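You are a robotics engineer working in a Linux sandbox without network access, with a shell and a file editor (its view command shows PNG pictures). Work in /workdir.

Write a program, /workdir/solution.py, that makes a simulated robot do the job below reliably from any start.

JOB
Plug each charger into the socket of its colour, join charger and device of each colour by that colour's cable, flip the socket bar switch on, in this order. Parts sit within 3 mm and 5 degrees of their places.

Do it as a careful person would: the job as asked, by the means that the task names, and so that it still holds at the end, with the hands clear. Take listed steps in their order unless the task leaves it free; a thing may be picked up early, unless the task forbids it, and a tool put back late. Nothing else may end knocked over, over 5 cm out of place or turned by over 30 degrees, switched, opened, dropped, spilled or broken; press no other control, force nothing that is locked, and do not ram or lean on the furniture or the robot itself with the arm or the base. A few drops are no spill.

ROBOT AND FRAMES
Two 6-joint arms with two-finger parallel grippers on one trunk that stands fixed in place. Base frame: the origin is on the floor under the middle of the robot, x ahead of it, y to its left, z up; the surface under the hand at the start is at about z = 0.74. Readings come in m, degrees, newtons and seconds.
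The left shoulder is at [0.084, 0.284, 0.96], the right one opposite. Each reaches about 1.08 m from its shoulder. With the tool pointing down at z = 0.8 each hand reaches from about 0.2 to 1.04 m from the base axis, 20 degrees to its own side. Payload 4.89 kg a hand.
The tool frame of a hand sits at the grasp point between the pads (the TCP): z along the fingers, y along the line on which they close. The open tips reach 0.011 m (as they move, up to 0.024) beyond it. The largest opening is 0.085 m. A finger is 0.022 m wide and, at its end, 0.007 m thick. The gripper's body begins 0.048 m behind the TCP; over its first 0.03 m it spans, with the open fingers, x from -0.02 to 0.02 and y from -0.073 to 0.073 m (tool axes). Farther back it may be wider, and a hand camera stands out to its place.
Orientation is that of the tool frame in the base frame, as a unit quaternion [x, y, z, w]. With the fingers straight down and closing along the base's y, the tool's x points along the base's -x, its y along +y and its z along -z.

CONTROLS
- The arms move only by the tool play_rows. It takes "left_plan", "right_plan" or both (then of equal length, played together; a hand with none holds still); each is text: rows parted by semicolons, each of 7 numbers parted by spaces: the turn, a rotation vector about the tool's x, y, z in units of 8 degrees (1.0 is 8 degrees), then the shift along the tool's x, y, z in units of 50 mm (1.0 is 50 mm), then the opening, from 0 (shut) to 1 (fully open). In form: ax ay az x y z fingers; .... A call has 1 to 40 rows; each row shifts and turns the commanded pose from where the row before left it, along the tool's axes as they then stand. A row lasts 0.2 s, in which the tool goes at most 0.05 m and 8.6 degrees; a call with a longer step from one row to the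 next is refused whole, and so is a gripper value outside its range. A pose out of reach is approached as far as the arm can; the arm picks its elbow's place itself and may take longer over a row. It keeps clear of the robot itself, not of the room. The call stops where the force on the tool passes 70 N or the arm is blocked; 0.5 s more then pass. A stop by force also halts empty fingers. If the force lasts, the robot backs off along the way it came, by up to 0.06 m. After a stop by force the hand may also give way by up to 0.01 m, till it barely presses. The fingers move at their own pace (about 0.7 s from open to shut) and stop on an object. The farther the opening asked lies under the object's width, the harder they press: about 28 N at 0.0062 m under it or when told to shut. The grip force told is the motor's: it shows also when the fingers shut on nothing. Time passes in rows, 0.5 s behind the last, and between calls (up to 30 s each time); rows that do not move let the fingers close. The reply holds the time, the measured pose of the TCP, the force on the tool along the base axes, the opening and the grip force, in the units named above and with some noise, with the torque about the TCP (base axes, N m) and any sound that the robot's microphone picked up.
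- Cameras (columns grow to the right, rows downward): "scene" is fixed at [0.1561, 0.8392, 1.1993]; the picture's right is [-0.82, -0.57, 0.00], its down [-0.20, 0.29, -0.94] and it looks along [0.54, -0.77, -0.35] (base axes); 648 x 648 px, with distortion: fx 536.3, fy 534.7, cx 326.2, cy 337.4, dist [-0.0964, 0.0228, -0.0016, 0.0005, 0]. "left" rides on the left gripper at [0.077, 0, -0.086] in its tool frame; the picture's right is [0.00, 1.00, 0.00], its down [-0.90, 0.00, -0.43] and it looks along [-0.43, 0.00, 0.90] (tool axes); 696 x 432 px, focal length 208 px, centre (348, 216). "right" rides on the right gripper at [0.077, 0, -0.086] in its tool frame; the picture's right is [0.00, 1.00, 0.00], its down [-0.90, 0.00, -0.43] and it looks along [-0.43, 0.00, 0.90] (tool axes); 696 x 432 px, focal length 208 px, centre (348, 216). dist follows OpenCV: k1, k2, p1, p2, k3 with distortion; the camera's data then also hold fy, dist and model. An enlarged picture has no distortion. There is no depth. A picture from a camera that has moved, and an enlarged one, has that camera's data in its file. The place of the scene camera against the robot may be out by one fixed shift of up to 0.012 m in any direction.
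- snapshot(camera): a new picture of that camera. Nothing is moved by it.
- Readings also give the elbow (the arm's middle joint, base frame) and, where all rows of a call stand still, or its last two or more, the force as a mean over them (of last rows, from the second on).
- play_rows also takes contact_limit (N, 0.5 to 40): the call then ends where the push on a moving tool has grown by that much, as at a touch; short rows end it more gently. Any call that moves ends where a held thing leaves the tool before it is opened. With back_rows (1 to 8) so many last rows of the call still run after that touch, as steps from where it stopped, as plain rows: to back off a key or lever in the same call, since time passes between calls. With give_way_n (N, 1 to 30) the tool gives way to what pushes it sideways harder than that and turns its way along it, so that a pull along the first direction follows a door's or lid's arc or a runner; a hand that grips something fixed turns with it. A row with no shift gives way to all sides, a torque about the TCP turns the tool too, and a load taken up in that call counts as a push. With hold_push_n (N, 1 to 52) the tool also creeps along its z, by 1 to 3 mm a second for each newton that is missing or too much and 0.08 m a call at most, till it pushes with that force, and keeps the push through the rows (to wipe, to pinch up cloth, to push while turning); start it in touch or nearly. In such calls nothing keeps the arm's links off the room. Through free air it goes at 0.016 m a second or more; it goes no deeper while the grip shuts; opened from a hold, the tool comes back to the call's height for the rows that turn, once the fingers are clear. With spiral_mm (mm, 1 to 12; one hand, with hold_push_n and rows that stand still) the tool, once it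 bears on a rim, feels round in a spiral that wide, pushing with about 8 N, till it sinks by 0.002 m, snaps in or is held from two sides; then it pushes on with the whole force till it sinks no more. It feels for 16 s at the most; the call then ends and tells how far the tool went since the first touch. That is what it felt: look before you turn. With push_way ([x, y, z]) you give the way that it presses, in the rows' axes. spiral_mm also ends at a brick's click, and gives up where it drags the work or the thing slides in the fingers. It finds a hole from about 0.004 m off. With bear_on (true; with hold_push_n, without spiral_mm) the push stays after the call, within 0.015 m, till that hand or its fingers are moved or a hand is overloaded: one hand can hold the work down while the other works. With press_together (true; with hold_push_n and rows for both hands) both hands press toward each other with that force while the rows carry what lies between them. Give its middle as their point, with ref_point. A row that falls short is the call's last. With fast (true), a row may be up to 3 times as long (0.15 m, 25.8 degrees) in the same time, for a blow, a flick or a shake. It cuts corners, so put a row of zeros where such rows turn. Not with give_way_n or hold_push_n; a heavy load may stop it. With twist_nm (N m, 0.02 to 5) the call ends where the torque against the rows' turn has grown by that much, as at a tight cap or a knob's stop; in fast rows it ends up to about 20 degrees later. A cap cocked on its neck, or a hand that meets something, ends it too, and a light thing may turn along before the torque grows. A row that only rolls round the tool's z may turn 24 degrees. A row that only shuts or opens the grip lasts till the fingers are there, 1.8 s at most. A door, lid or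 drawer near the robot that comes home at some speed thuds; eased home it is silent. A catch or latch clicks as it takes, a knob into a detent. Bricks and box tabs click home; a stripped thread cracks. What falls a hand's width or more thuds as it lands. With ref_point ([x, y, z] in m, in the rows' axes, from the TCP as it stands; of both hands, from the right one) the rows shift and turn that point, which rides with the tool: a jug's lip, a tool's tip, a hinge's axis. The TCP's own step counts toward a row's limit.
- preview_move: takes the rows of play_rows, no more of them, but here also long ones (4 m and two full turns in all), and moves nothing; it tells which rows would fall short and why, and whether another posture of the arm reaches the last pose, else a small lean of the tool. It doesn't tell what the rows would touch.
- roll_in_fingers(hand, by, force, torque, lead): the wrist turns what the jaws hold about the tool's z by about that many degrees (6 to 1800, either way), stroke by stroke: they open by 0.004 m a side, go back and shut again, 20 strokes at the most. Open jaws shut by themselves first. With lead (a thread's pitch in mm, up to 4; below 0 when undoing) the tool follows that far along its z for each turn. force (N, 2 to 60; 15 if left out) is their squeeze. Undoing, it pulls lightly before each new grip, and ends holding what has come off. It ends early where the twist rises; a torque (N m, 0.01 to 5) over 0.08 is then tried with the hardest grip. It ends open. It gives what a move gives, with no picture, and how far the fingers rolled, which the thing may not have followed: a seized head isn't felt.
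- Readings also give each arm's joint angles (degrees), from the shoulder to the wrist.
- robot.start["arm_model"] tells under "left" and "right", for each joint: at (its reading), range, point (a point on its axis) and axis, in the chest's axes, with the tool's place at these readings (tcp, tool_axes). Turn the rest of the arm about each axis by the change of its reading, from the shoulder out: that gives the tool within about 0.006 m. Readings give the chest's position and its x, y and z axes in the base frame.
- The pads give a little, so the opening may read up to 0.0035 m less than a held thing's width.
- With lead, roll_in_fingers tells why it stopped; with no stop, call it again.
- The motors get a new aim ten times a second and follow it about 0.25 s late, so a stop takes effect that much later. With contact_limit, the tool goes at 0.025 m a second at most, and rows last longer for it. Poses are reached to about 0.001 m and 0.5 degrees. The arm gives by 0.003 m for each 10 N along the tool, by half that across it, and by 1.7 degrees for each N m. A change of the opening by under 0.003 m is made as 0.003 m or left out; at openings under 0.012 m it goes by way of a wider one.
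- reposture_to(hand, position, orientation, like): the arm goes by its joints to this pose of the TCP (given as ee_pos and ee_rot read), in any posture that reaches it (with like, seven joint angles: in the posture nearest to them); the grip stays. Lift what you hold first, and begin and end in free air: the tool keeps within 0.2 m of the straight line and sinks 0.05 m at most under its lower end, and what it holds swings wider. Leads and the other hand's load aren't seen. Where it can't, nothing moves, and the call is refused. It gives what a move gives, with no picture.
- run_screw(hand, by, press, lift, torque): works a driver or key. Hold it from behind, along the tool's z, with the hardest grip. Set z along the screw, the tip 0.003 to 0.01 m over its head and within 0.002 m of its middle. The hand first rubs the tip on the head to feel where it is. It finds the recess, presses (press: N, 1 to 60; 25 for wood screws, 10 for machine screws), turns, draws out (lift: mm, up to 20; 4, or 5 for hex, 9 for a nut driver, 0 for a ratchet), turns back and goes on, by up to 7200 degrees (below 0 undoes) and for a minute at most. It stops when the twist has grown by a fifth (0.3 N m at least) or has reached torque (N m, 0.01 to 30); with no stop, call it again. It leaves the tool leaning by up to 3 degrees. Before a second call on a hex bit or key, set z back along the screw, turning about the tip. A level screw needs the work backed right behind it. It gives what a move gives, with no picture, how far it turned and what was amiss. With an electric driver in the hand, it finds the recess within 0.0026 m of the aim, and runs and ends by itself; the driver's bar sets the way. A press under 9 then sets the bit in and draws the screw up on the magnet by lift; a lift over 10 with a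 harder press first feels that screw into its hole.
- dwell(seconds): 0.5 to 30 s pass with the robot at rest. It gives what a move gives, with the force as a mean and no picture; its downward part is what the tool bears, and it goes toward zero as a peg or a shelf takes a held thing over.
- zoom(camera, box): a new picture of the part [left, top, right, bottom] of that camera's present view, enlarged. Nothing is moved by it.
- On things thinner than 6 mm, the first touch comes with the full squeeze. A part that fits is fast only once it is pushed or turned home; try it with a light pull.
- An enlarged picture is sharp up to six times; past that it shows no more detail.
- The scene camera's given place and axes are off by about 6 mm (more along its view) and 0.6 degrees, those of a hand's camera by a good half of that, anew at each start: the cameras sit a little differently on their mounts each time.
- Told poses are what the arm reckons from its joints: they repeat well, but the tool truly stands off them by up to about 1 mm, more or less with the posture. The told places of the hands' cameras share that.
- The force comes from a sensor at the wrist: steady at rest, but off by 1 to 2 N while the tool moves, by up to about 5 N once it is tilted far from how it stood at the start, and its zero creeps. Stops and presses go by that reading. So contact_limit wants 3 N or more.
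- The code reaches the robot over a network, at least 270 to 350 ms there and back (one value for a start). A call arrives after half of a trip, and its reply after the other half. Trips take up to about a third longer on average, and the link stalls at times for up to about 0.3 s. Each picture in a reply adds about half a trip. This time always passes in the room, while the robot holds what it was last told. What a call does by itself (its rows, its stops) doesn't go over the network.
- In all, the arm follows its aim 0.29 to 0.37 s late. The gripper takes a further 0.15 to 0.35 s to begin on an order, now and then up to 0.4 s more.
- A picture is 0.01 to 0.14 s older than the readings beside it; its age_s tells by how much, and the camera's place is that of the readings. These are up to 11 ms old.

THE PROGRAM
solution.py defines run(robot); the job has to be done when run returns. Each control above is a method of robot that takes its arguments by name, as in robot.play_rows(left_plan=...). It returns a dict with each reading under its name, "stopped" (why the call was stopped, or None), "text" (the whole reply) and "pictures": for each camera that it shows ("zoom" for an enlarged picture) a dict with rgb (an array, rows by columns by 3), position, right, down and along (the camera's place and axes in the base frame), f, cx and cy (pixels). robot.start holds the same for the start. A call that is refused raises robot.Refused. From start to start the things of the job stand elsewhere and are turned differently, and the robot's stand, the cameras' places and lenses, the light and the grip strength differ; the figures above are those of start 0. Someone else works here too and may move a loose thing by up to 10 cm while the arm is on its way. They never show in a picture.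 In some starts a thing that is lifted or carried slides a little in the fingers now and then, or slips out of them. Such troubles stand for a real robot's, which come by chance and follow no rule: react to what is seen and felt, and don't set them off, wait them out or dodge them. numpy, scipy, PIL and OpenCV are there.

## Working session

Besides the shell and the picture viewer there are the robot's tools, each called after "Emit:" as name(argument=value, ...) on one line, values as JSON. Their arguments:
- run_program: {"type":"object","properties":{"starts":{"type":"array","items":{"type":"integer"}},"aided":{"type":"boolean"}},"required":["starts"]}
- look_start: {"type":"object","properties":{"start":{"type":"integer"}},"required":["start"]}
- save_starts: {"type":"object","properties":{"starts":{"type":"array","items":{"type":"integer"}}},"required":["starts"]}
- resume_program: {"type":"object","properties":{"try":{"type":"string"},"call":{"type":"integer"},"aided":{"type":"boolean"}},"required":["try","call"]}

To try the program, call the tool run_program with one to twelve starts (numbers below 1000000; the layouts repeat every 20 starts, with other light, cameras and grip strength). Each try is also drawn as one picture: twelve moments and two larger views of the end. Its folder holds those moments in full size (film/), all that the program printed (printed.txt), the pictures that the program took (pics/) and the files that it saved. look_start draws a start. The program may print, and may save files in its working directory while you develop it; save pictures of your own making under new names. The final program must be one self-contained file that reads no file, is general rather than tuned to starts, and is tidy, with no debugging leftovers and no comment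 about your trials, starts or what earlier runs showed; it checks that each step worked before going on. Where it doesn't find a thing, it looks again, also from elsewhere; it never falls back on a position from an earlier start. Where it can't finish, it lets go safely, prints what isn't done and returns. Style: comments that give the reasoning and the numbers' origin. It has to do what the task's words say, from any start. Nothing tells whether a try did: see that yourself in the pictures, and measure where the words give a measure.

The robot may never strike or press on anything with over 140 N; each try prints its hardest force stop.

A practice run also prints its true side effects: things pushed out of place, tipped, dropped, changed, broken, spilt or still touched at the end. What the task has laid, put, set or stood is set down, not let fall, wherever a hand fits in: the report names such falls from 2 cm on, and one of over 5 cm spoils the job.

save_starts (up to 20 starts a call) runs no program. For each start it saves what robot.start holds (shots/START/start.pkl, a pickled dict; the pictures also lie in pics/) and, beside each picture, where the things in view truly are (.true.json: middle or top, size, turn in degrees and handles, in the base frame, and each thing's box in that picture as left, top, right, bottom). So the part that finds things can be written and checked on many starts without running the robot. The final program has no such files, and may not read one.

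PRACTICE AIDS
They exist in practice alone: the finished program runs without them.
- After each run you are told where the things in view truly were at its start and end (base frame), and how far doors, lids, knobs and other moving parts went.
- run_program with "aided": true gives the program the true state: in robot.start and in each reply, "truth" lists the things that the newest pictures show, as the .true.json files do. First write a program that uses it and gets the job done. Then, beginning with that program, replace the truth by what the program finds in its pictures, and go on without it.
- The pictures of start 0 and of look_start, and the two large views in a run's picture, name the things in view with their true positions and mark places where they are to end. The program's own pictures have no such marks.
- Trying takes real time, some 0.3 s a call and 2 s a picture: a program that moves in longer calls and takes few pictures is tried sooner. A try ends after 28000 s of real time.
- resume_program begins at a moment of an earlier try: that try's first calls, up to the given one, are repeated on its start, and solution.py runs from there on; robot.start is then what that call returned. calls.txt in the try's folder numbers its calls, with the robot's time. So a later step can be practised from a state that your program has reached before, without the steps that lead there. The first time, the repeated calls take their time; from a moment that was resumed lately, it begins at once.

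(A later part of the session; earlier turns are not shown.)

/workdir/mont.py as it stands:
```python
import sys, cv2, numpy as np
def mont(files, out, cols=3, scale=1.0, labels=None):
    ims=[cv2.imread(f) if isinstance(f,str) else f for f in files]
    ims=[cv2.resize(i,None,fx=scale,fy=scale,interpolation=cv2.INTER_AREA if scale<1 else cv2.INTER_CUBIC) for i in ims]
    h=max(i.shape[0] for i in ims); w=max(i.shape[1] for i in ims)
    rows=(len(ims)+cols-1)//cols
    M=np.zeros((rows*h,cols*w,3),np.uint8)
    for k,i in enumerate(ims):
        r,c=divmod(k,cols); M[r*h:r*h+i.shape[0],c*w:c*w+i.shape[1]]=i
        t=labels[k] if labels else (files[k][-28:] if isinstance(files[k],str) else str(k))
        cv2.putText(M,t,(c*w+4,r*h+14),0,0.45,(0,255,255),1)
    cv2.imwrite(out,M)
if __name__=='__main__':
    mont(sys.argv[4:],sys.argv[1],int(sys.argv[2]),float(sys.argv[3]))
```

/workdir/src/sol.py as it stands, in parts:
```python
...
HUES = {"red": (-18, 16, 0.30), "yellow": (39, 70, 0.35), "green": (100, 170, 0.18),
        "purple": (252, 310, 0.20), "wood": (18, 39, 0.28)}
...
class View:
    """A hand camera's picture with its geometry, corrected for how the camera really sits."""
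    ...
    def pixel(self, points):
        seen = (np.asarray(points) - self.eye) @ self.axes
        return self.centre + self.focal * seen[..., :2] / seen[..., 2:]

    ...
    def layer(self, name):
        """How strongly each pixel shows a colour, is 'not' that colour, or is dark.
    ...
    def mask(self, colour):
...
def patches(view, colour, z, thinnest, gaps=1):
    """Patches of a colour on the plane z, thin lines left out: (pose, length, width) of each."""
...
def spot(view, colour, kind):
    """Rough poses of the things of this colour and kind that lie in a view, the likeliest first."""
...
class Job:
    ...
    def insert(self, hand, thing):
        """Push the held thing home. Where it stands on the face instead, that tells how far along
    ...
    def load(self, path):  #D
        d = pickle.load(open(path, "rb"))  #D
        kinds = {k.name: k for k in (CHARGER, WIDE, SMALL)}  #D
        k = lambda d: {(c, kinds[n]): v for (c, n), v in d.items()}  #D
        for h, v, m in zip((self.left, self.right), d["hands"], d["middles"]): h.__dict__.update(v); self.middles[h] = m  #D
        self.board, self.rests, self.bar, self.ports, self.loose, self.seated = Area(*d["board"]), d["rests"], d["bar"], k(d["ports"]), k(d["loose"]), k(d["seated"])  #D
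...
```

```bash
cd /workdir && cat t15.py; cat lm.py; cat pl.py; cat tr.sh; cat build.py; cat tmp/edlib.py; ls runs | tail -14; python3 pl.py 024_start53 | head -40
```

```text
import sys,pickle,glob,numpy as np,importlib
sys.path.insert(0,'src'); import sol, sol_023 as old
from multiprocessing import Pool
def one(d):
    L=pickle.load(open(d+'/log.pkl','rb')); out=[];n=0
    for k,l in enumerate(L[:135]):
        if l['tag'] not in('survey','lying'): continue
        if l['tag']=='lying' and k>0 and L[k-1]['tag']=='lying': continue
        v=sol.View(l['pic'],l['offset'],l['mount'],l['cast'])
        for c in sol.COLOURS:
            for a,b in ((sol.WIDE,old.WIDE),(sol.SMALL,old.SMALL)):
                A=sol.spot(v,c,a);B=old.spot(v,c,b); n+=len(A)
                if len(A)!=len(B) or (A and abs(sol.wrapped(A[0][3]-B[0][3]))>10): out.append((d[-2:],k,l['tag'],c,a.name[0],[np.rint(p[[0,1,3]]).astype(int).tolist() for p in A],[np.rint(p[[0,1,3]]).astype(int).tolist() for p in B]))
    return n,out
with Pool(2) as p:
    for n,out in p.map(one,sorted(glob.glob('runs/023_*'))):
        print(n,len(out))
        for o in out[:5]: print('   ',*o)
import sys,pickle,glob,cv2
from mont import mont
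# lm.py dir tags|a:b cols scale
d=glob.glob('runs/'+sys.argv[1]+'*')[0]
L=pickle.load(open(d+'/log.pkl','rb'))
q=sys.argv[2]
if ':' in q: a,b=map(int,q.split(':')); K=range(a,min(b,len(L)))
elif q[0].isdigit(): K=list(map(int,q.split(',')))
else: K=[i for i,l in enumerate(L) if l['tag'] in q.split(',')]
mont([L[k]['pic']['rgb'][...,::-1].copy() for k in K],sys.argv[5] if len(sys.argv)>5 else 'v/a.png',int(sys.argv[3]) if len(sys.argv)>3 else 3,float(sys.argv[4]) if len(sys.argv)>4 else .75,['%d %s'%(k,L[k]['tag']) for k in K])
import sys,re,glob
# pl.py dir [from-regex] [to-regex] : compact printed log
L=open(glob.glob('/workdir/runs/'+sys.argv[1])[0]+'/printed.txt').read().splitlines()
on=len(sys.argv)<3
for l in L:
    if not on and re.search(sys.argv[2],l): on=True
    elif on and len(sys.argv)>3 and re.search(sys.argv[3],l): break
    if not on: continue
    l=re.sub(r'"(left|right) joints allow[^"]*",? ?','',l); l=re.sub(r'"stopped in row (\d+) [^:]*: the force on the tool changed[^"]*"',r'TOUCH',l)
    l=re.sub(r"'stops so far[^']*',? ?",'',l)
    if l.endswith('{} []') or l.startswith('....'): continue
    l=re.sub(r' +',' ',l).replace('[ ','[').replace(' ]',']').replace("'contact_limit': ",'cl').replace("'hold_push_n': ",'push').replace("'spiral_mm': ",'sp').replace('the left tool went since the first touch','went').replace('the right tool went since the first touch','went').replace(' -0. ',' 0 ').replace(' 0. ',' 0 ')
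    print(l[:210])
for d in runs/$1_*; do echo "== ${d##*start}: $(grep -h 'trouble' $d/printed.txt | sed 's/ *trouble: //' | uniq -c | tr -s ' ' | tr '\n' ';' | cut -c1-500)"; done
"""build.py debug [RESUME] [STOP_AFTER] | final"""
import re,sys
s=open('/workdir/src/sol.py').read()
if sys.argv[1]=='debug':
    if len(sys.argv)>2: s=s.replace('RESUME, STOP_AFTER = None, 99','RESUME, STOP_AFTER = %r, %s'%(None if sys.argv[2]=='-' else sys.argv[2],sys.argv[3] if len(sys.argv)>3 else 99))
else:
    s=''.join(l for l in s.splitlines(True) if not l.rstrip().endswith('#D'))
    s=re.sub(r',\s*tag=("[^"]*"|None)','',s); s=re.sub(r'\(tag="[^"]*"\)','()',s)
    assert 'tag' not in s and 'pickle' not in s
open(sys.argv[-1] if sys.argv[-1].endswith('.py') and len(sys.argv)>2 else '/workdir/solution.py','w').write(s)
compile(s,'solution.py','exec')
p='/workdir/src/sol.py'; s=open(p).read()
def rep(a,b,n=1):
    global s
    assert s.count(a)==n,(s.count(a),a)
    s=s.replace(a,b)
def between(a,b,new):
    global s
    assert s.count(a)==1,(s.count(a),a)
    i=s.index(a); j=s.index(b,i); s=s[:i]+new+s[j:]
def save(): open(p,'w').write(s)
023_start36
023_start38
024_start42
024_start43
024_start45
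024_start46
024_start47
024_start48
024_start50
024_start53
024_start54
024_start55
024_start56
024_start58
middles [766. 169.5] [737.5 -155.5]
 mount [-1. -1.2 0.8 -12.1 6.5 -1.5] [-1.1 1. -0.6] [180 96 28 55 61 84]
 mount [-2.1 1.3 0 4. 2.7 0.3] [-0.4 -0.4 -0.5] [175 112 22 38 24 42]
board Area(pose=array([839.4, -130.6, 768. , -3.2, 0 , 0.]), half=array([93.2, 196.9])) [772.1 17.9 778. -3.2 0 0.] [755.5 -270.7 778. -3.2 0 0.] [762.5 -174.9 778. -3.2 0 0.] [767.2 -78.3 778. -3.2 0 0.] 6280
loose rw[664 95 748 90] yw[666 -276 748 90] gw[580 95 748 91] pw[581 -276 748 90] rs[704 94 748 90] ys[705 -276 748 91] gs[620 95 748 90] ps[621 -277 748 90]
loose rw[664 95 748 90] yw[666 -276 748 90] gw[581 93 748 90] pw[581 -276 748 90] rs[665 92 748 91] ys[705 -276 748 91] gs[620 95 748 90] ps[621 -277 748 90] rc[707 306 778 3] gc[712 227 777 3] pc[616 221 780 3
 fit 18 port [865.6 134.4 782. 0 0. -0.] 0.96
 fit 20 port [865. 210.4 782.4 0 0. -0.] 0.95
 fit 22 port [865.3 286.1 782. 0 0. 0.] 1.00
 fit 24 port [865.7 362.3 781.9 0 0. -0.] 0.96
loose rw[664 95 748 90] yw[666 -276 748 90] gw[582 93 748 90] pw[581 -276 748 90] rs[706 93 748 91] ys[705 -276 748 91] gs[919 -248 748 5] ps[621 -277 748 90] rc[707 306 778 3] gc[712 227 777 3] pc[616 221 780 
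===== green charger 0 left t 83.6
 fit 27 lying [710.4 226. 777.3 2.7 -0.4 0.2] 0.90
 l t 96.3 [710.6 226.3 790.1] [2.6 0.1 0.2] F [0.4 0.5 0.3] o 58.5 {cl8} []
 closed 40.0 [710.7 226.2 790.4] [2.6 0.2 0.1]
 carry [710.4 226.2 756. 210.5] 799.55
 believed [755.6 210.6 799.6 -0.1 0.2 -0.1]
 fit 28 held [755.9 211.6 797.2 0.5 2.3 -0.1] 0.90
 held [-1.5 0.9 0 0.6 2.1 0.] 0.90
 l t 104.9 [803.6 209.5 796.5] [-0.8 -1.9 -0.1] F [0. 0.7 -0.4] o 40.0 {cl8} []
 believed [812.1 210.7 782.1 -0.1 -0.1 -0.2]
 fit 29 held [814.1 210.3 780.2 -0.5 -0.6 -0.2] 0.98
 held [0.5 -0.5 0 -0.3 -0.5 0.] 0.98
 l t 110.5 [822.1 209.7 794.5] [-0.3 -1.4 0.1] F [-0.7 -0.1 -1.9] o 40.0 {cl4} [TOUCH]
 tip t [-0.5 -0.2 -1.] 1 False [0. 0 0.]
 l t 112.6 [822.2 209.7 795.] [-0.2 -1.7 0.2] F [-7.7 0.9 0.] o 40.0 {push9} []
 tip l [-0.5 -0.1 -0.8] 8 False [0.1 -0.4 0.1]
 l t 122.8 [832.8 210.4 797.5] [-1. -2.1 1.] F [-1.9 -0.6 0.1] o 40.0 {push9, sp2} ['went: [0.0105, 0.0005, 0.0024]', 'stopped in row 2 (left hand): it sank and bears again, or is held from two sides; the comma
 tip s [10. 0.2 1.5] 2 False [-0.7 -0.7 0.9]
 l t 126.0 [838.4 210. 797.] [-0.7 -2.8 1.1] F [-26.2 1.3 3.4] o 40.0 {push28} ['heard: snap']
 tip p [15.4 0 0.5] 26 True [-0.3 -1.4 1.1]
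 missed left [681. 169.5 1080.] [-1.2 1.4 -1.3]
loose rw[707 92 748 81] yw[666 -276 748 90] gw[582 93 748 90] pw[581 -276 748 90] rs[665 92 748 92] ys[633 287 748 3] gs[919 -248 748 5] ps[621 -277 748 90] rc[707 306 778 3] pc[616 221 780 2]
===== red charger 0 left t 133.6
 fit 32 lying [706.5 305.7 776.4 2.7 -0.4 -1.9] 0.87
 l t 145.8 [707.1 305.4 789.] [2.4 0 0.] F [-0.2 0.1 -0.5] o 58.0 {cl8} []
 closed 40.0 [707.1 305.3 789.3] [2.6 0 0.]
 carry [706.6 305.3 756.6 362.4] 799.55
 believed [756.4 362. 799.7 -0.1 0.2 0.]
 fit 33 held [757. 362.1 797.9 -0.2 1.8 0.] 0.90
```

```bash
cd /workdir && python3 lm.py 024_start53 survey 3 0.7; python3 - <<'E'
import pickle
L=pickle.load(open('runs/024_start53/log.pkl','rb'))
print([(k,l['side'][0],l['tag']) for k,l in enumerate(L) if l['tag']=='survey']); print(L[0]['cast'],L[1]['cast'])
E
```

```text
[(14, 'r', 'survey'), (15, 'l', 'survey'), (24, 'l', 'survey'), (29, 'l', 'survey'), (34, 'l', 'survey'), (39, 'l', 'survey'), (40, 'l', 'survey'), (41, 'r', 'survey'), (42, 'l', 'survey'), (43, 'r', 'survey'), (44, 'l', 'survey'), (45, 'r', 'survey'), (46, 'l', 'survey'), (47, 'r', 'survey'), (48, 'l', 'survey'), (49, 'l', 'survey'), (50, 'r', 'survey'), (51, 'l', 'survey'), (52, 'r', 'survey'), (53, 'l', 'survey'), (54, 'r', 'survey'), (55, 'l', 'survey'), (56, 'r', 'survey'), (57, 'l', 'survey'), (58, 'l', 'survey'), (59, 'r', 'survey'), (60, 'l', 'survey'), (61, 'r', 'survey'), (62, 'l', 'survey'), (63, 'r', 'survey'), (64, 'l', 'survey'), (65, 'r', 'survey'), (66, 'l', 'survey'), (67, 'l', 'survey'), (68, 'r', 'survey'), (69, 'l', 'survey'), (70, 'r', 'survey'), (71, 'l', 'survey'), (72, 'r', 'survey'), (73, 'l', 'survey'), (74, 'r', 'survey'), (75, 'l', 'survey'), (76, 'l', 'survey'), (77, 'r', 'survey'), (78, 'l', 'survey'),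 (79, 'r', 'survey'), (80, 'l', 'survey'), (81, 'r', 'survey'), (82, 'l', 'survey'), (83, 'r', 'survey'), (84, 'l', 'survey'), (85, 'l', 'survey'), (86, 'r', 'survey'), (87, 'l', 'survey'), (88, 'r', 'survey'), (89, 'l', 'survey'), (90, 'r', 'survey'), (91, 'l', 'survey'), (92, 'r', 'survey'), (93, 'l', 'survey'), (94, 'l', 'survey'), (95, 'r', 'survey'), (96, 'l', 'survey'), (97, 'r', 'survey'), (98, 'l', 'survey'), (99, 'r', 'survey'), (100, 'l', 'survey'), (101, 'r', 'survey')]
[1.         1.0148368  0.98360656] [1.01315789 1.         0.984375  ]
```

View /workdir/v/a.png

```text
read_image /workdir/v/a.png failed: ret.returncode=1, ret.stderr=b'convert: the picture is 1461x6946 pixels; each side may be at most 4096\n'
```

```bash
cd /workdir && python3 lm.py 024_start53 15,39,42,44 2 1.0
```

```text
(no output)
```

View /workdir/v/a.png

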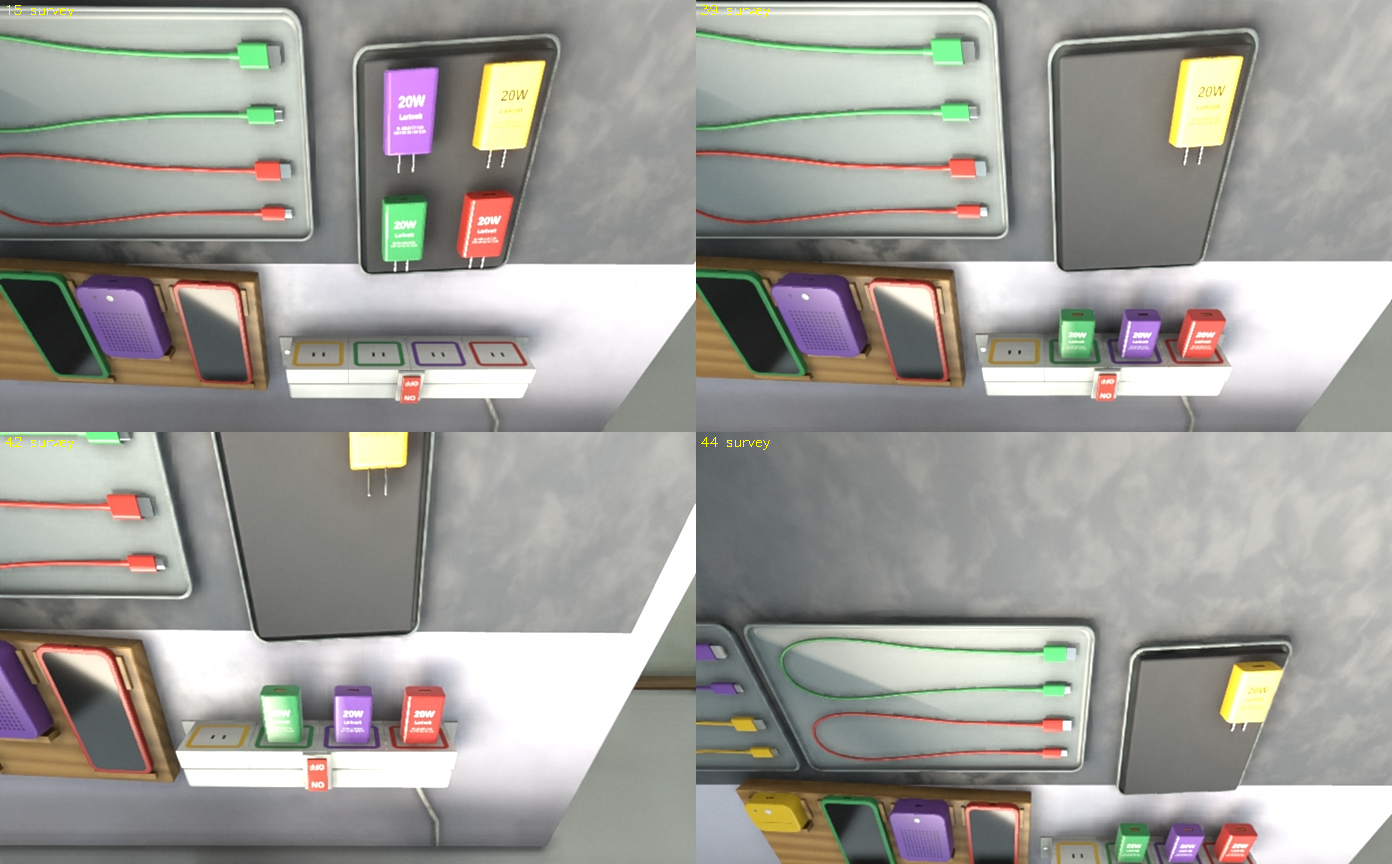

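```bash
cd /workdir && cat > t16.py <<'E'
import sys,pickle,numpy as np,cv2
sys.path.insert(0,'src'); import sol
from mont import mont
L=pickle.load(open('runs/024_start53/log.pkl','rb')); ims=[]
sol.DEBUG_FIND=True
for k in 15,39,44,46:
    l=L[k]; v=sol.View(l['pic'],l['offset'],l['mount'],l['cast'])
    print(k,[(np.rint(p[[0,1,3]]),round(a),round(b)) for p,a,b in sol.patches(v,'yellow',775,15,11)])
    print(sol.spot(v,'yellow',sol.CHARGER))
    c=v.pixel([619,301,788]).astype(int)
    x0,y0=max(c[0]-80,0),max(c[1]-80,0)
    im=v.picture['rgb'][...,::-1]; m=(v.mask('yellow')*255).astype(np.uint8)
    lay=np.clip(v.layer('yellow')*2+50,0,255).astype(np.uint8)
    for a in im,cv2.cvtColor(m,8),cv2.cvtColor(lay,8): ims.append(cv2.resize(a[y0:y0+160,x0:x0+160],(320,320)))
    print(v.picture['rgb'][c[1],c[0]-30:c[0]+31:6].tolist())
mont(ims,'v/a.png',6,0.8,['']*len(ims))
E
python3 t16.py
```

```text
15 [(array([614., 314.,  90.]), 28, 25)]
[]
[[251, 218, 92], [255, 252, 119], [253, 254, 214], [255, 255, 199], [254, 255, 197], [255, 255, 193], [255, 255, 187], [254, 253, 182], [255, 255, 179], [255, 251, 132], [91, 84, 78]]
39 []
[]
[[255, 250, 79], [255, 254, 176], [255, 255, 220], [255, 255, 216], [255, 255, 215], [255, 255, 206], [254, 254, 199], [255, 255, 196], [255, 255, 190], [247, 231, 132], [90, 83, 75]]
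44 [(array([ 591.,  281., -180.]), 17, 15), (array([ 690., -256.,   90.]), 26, 15), (array([ 652., -257.,   90.]), 27, 20), (array([ 789., -283.,   90.]), 85, 77)]
   thing yellow [ 794.5 -282.6  775.    91.1    0.     0. ] 85.0 77.0 0.8 [2, 1]
[array([ 794.5, -282.6,  775. ,   91.1,    0. ,    0. ])]
[[122, 106, 79], [255, 249, 68], [255, 255, 185], [254, 254, 223], [255, 255, 208], [255, 255, 199], [255, 255, 198], [255, 255, 195], [255, 253, 169], [148, 144, 140], [159, 157, 153]]
46 []
[]
[[136, 131, 121], [138, 129, 117], [255, 255, 202], [255, 255, 255], [255, 255, 245], [255, 255, 215], [255, 255, 207], [255, 255, 203], [255, 246, 112], [80, 72, 68], [98, 95, 91]]
```

View /workdir/v/a.png

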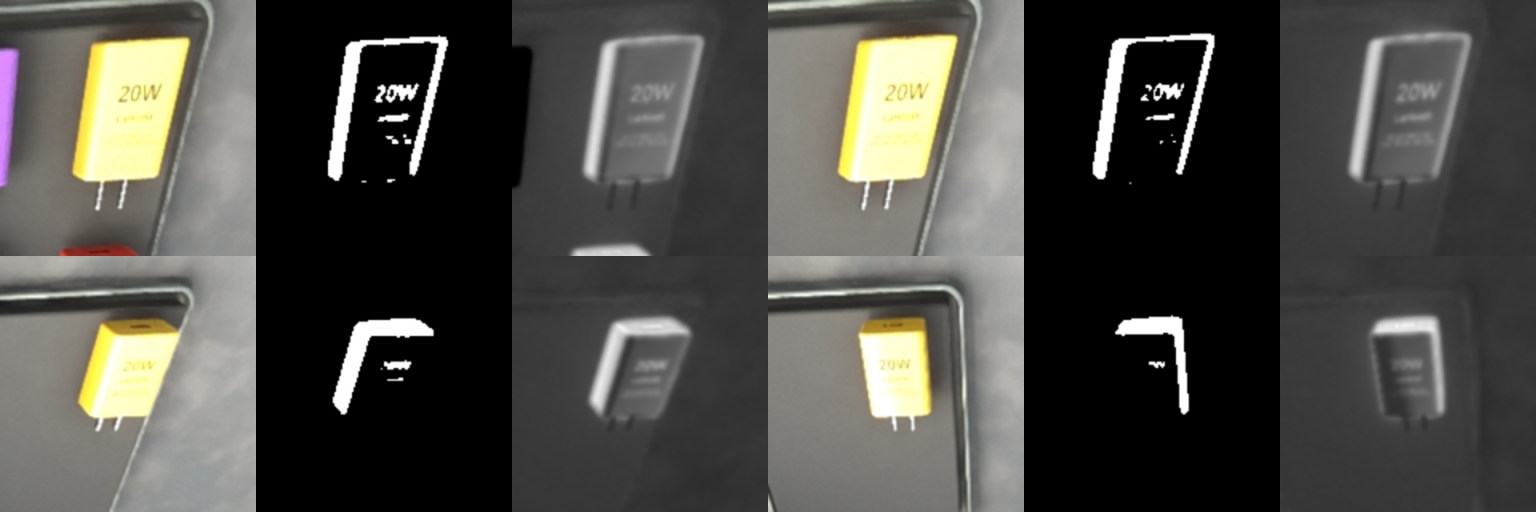

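```bash
cd /workdir && cat > t17.py <<'E'
import sys,pickle,glob,numpy as np,cv2
sys.path.insert(0,'src'); import sol
from mont import mont
from multiprocessing import Pool
def one(d):
    try: L=pickle.load(open(d+'/log.pkl','rb'))
    except Exception: return []
    out=[]
    for k,l in enumerate(L[:140]):
        if l['tag'] not in('survey','lying','wide') or l.get('cast') is None: continue
        if l['tag']=='lying' and L[k-1]['tag']=='lying': continue
        rgb=cv2.GaussianBlur(l['pic']['rgb'].astype(np.float32),(0,0),0.7)
        h,s,v=cv2.split(cv2.cvtColor(rgb/np.float32(255*l['cast']),cv2.COLOR_RGB2HSV))
        cl=rgb.max(2)>248
        for c in sol.COLOURS:
            lo,hi,least=sol.HUES[c]
            new=((h-lo)%360<hi-lo)&(s>0.1)&(s<=least)&cl
            out.append((int(new.sum()),d,k,c))
    out.sort(reverse=True)
    return out[:1]
with Pool(2) as p: R=sum(p.map(one,sorted(glob.glob('runs/02[0-4]_*'))),[])
R.sort(reverse=True); ims=[];lab=[]
print([(n,d[5:],k,c) for n,d,k,c in R[:25]],len(R))
for n,d,k,c in R[:12]:
    l=pickle.load(open(d+'/log.pkl','rb'))[k]
    rgb=cv2.GaussianBlur(l['pic']['rgb'].astype(np.float32),(0,0),0.7)
    h,s,v=cv2.split(cv2.cvtColor(rgb/np.float32(255*l['cast']),cv2.COLOR_RGB2HSV)); lo,hi,least=sol.HUES[c]
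    new=((h-lo)%360<hi-lo)&(s>0.1)&(s<=least)&(rgb.max(2)>248)
    im=l['pic']['rgb'][...,::-1].copy(); im[new]=(255,0,0); ims.append(im); lab.append('%s %d %s'%(d[5:],k,c))
mont(ims,'v/a.png',4,0.55,lab)
E
python3 t17.py
```

```text
[(5105, '024_start53', 35, 'yellow'), (4567, '024_start58', 1, 'yellow'), (4002, '023_start30', 1, 'yellow'), (3774, '024_start47', 35, 'yellow'), (545, '024_start55', 25, 'red'), (544, '023_start35', 35, 'red'), (486, '023_start34', 35, 'yellow'), (351, '024_start42', 35, 'red'), (134, '023_start27', 15, 'red'), (43, '023_start31', 14, 'red'), (31, '020_start14', 28, 'red'), (25, '023_start22', 15, 'red'), (0, '024_start56', 101, 'yellow'), (0, '024_start54', 139, 'yellow'), (0, '024_start50', 104, 'yellow'), (0, '024_start48', 94, 'yellow'), (0, '024_start46', 100, 'yellow'), (0, '024_start45', 97, 'yellow'), (0, '024_start43', 100, 'yellow'), (0, '023_start38', 137, 'yellow'), (0, '023_start36', 95, 'yellow'), (0, '023_start33', 139, 'yellow'), (0, '023_start28', 138, 'yellow'), (0, '023_start26', 123, 'yellow'), (0, '023_start23', 106, 'yellow')] 27
```

View /workdir/v/a.png

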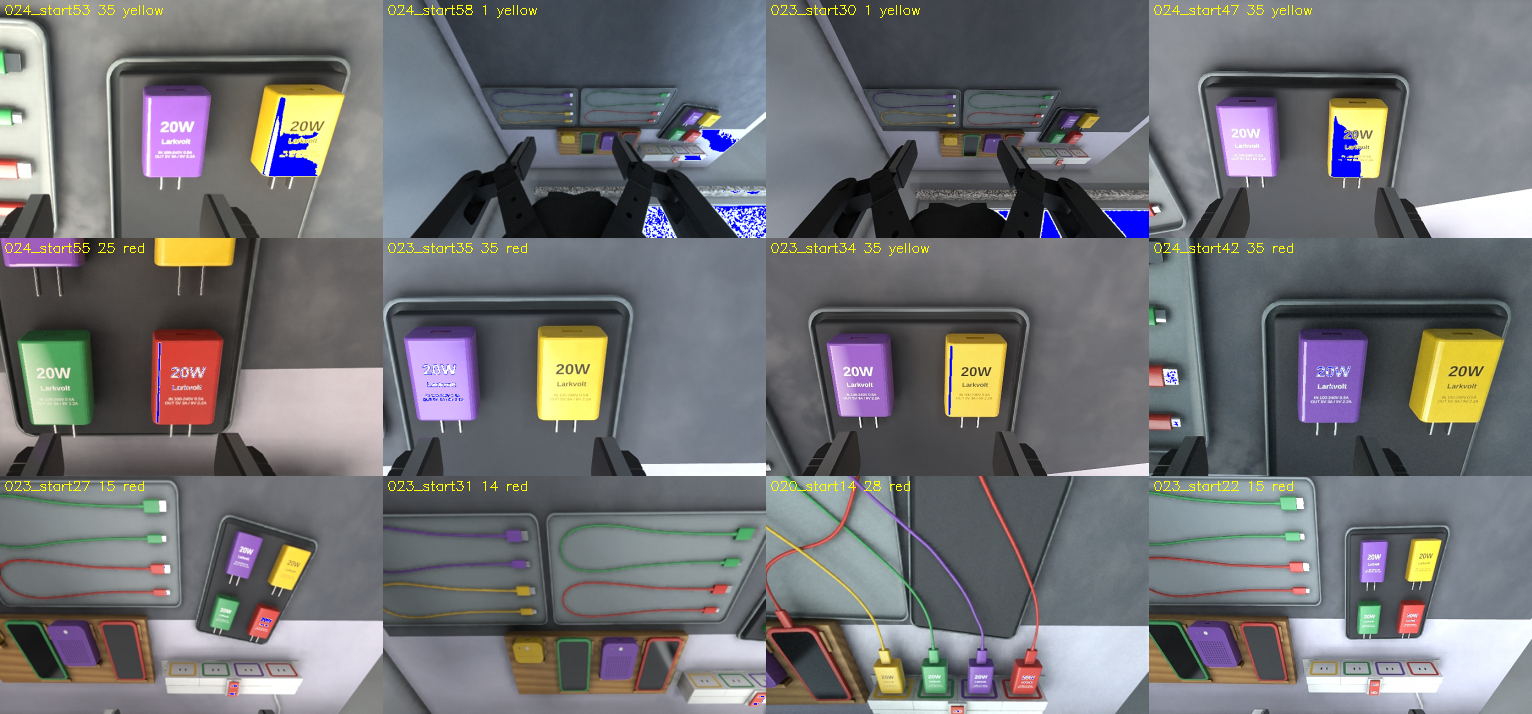

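```bash
cd /workdir && python3 pl.py 024_start54 "===== yellow small" | head -70
```

```text
===== yellow small plug 0 right t 663.8
 missed left [330. 420. 1010.] [1.3 1.8 1.5]
 fit 84 port [802.2 -226.2 782. 0 0. 0.5] 1.00
 fit 86 lying [758.1 -229.4 748.3 89.2 1. 2.8] 0.84
 fit 86 slanted [758.1 -229.4 748.3 89.2 0.9 4.9] 0.83
 r t 685.5 [758.8 -232.8 771.5] [89.5 0.1 -0.1] F [0.3 0.3 1.] o 21.8 {cl5} [TOUCH]
 floor at 3.291069914687796
 r t 687.4 [759.6 -232.6 771.] [89.5 0.1 -0.1] F [0.9 0.7 10.6] o 21.8 {push10} []
 torque [-40. 40. 0.] [-110. 230. 0.]
 missed right [769.1 -232.5 772.1] [-3.2 0.1 -1.7]
 r t 693.2 [768.9 -233. 770.9] [89. 0.1 -0.1] F [-5. -0.2 2.9] o 15.6 {cl5} [TOUCH]
 floor at 2.6910699146877732 aside [11. -0.2 0.]
 closed 12.5 [771.5 -232.1 771.8] [89.4 -0.4 -0.1]
 carry [771.6 -229.5 748.7 -226.2] 814.05
 missed right [746.1 -226.2 837.6] [2.6 1.3 0.2]
 believed [751.2 -224.9 814.3 0.3 -0.2 -0.]
 fit 87 held [751.4 -224.9 814.3 0.8 0.2 -0.] 0.90
 held [0.2 0 0. 0.5 0.4 0.] 0.90
 rest [919.9 -178.8 792.2]
 l t 713.3 [920. -179.1 794.1] [118.9 -47.9 -0.] F [0.9 1.9 1.2] o 0.0 {cl5} [TOUCH]
 l t 716.4 [919.8 -178.7 793.7] [118.2 -49.3 -0.6] F [-9.1 7.1 33.3] o 0.0 {push34, 'bear_on': True} []
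 believed [774.5 -227.3 782.2 -0.1 0.2 -0.1]
 fit 88 held [774.1 -226.7 782.2 -0.5 0.6 -0.1] 0.92
 held [-0.4 0.6 0 -0.5 0.4 0.] 0.92
 fit 88 slot [799.3 -228.5 782. 0 0. 0.] 0.44
 r t 722.1 [785.2 -228.8 805.2] [-0. -1.3 -0.2] F [-0.2 0.2 0.3] o 12.5 {cl4} []
 tip t [6.3 0.3 -0.4] 0 False [-0.1 -0.1 -0.1]
 r t 724.0 [787.3 -228.8 805.6] [-0. -1.8 -0.2] F [-9.2 -0.1 2.3] o 12.5 {push9} ['holder [-8.1 6.9 33.2] [919.9 -178.7 793.7]']
 tip l [8.2 0.3 -0.2] 9 False [-0.1 -0.7 -0.1]
 r t 727.2 [790.5 -229.2 805.8] [0.1 -2.5 -0.3] F [-19.4 -2.6 3.9] o 12.5 {push20} ['holder [-1.9 6.3 33.7] [921.1 -178.2 793.6]']
 tip p [11.1 -0.1 -0.2] 19 False [0. -1.4 -0.3]
 believed [773.1 -228.3 781. 0 0.9 -0.]
 fit 89 held [773.2 -228.7 781. 0.2 0.5 -0.] 0.92
 held [0.1 -0.4 0 0.2 -0.4 0.] 0.92
 fit 89 slot [801.6 -230.5 782. 0 0. 0.] 0.31
 trouble: the opening for the yellow small plug is not where it was
 missed left [820. 290. 950.] [-0.2 -3.4 -7.3]
 missed left [330. 420. 1010.] [0.9 2. -0.2]
 carry [773.2 -228.7 723.2 -228.9] 822.15
 r t 745.3 [721.4 -229. 780.3] [0.1 -0.2 0.] F [0.6 0.1 2.] o 12.5 {cl5} [TOUCH]
===== yellow small plug 1 right t 749.1
board Area(pose=array([887.9, -83.7, 768. , 0.5, 0 , 0.]), half=array([94.1, 197.1])) [815.2 -228.5 778. 0.5 0 0.] 6277
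loose yw[732 -219 748 63] ys[724 -229 757 0]
 fit 92 port [810.6 -227.4 782.9 0.5 0 -0.2] 1.00
 not there yellow small plug
loose yw[732 -219 748 63]
loose yw[732 -220 748 63]
loose yw[732 -220 748 63]
loose yw[733 -220 749 68]
 missed left [810. 319. 1080.] [0. -0.6 -2.4]
loose yw[733 -220 749 68]
 missed left [330. 420. 1010.] [-0.3 -1.1 -2.2]
loose yw[733 -220 749 68]
loose yw[733 -220 749 68]
loose yw[733 -220 749 68]
loose yw[733 -220 749 68]
 trouble: the yellow small plug is not to be seen
===== yellow wide plug 0 left t 817.8
 fit 105 port [857.9 183.2 780.8 0.1 0 -0.3] 0.97
 fit 108 lying [728.9 -220.4 756.2 44.1 2.6 -0.3] 0.43
 fit 108 slanted [728.9 -220.4 756.1 44.6 0.7 5.3] 0.43
 fit 111 lying [730.1 -216.2 748. 45. 1.5 -2.8] 0.43
 fit 111 slanted [730.5 -215.7 748.5 43.8 -13.6 -4.9] 0.45
 fit 114 lying [729.8 -216.3 749. 44.9 1.5 -1.7] 0.43
 fit 114 slanted [730.4 -215.8 749.1 42.6 -14.1 -6.] 0.44
 not there yellow wide plug
loose
loose yw[732 -219 748 63]
 fit 122 lying [728.6 -220.3 756.2 44.6 2. 0.5] 0.43
 fit 122 slanted [728.5 -220.5 756.4 44.5 2.1 3.] 0.43
```

```bash
cd /workdir && python3 lm.py 024_start54 82,83,84,85,87,88,89,107,108 3 0.72
```

```text
(no output)
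```

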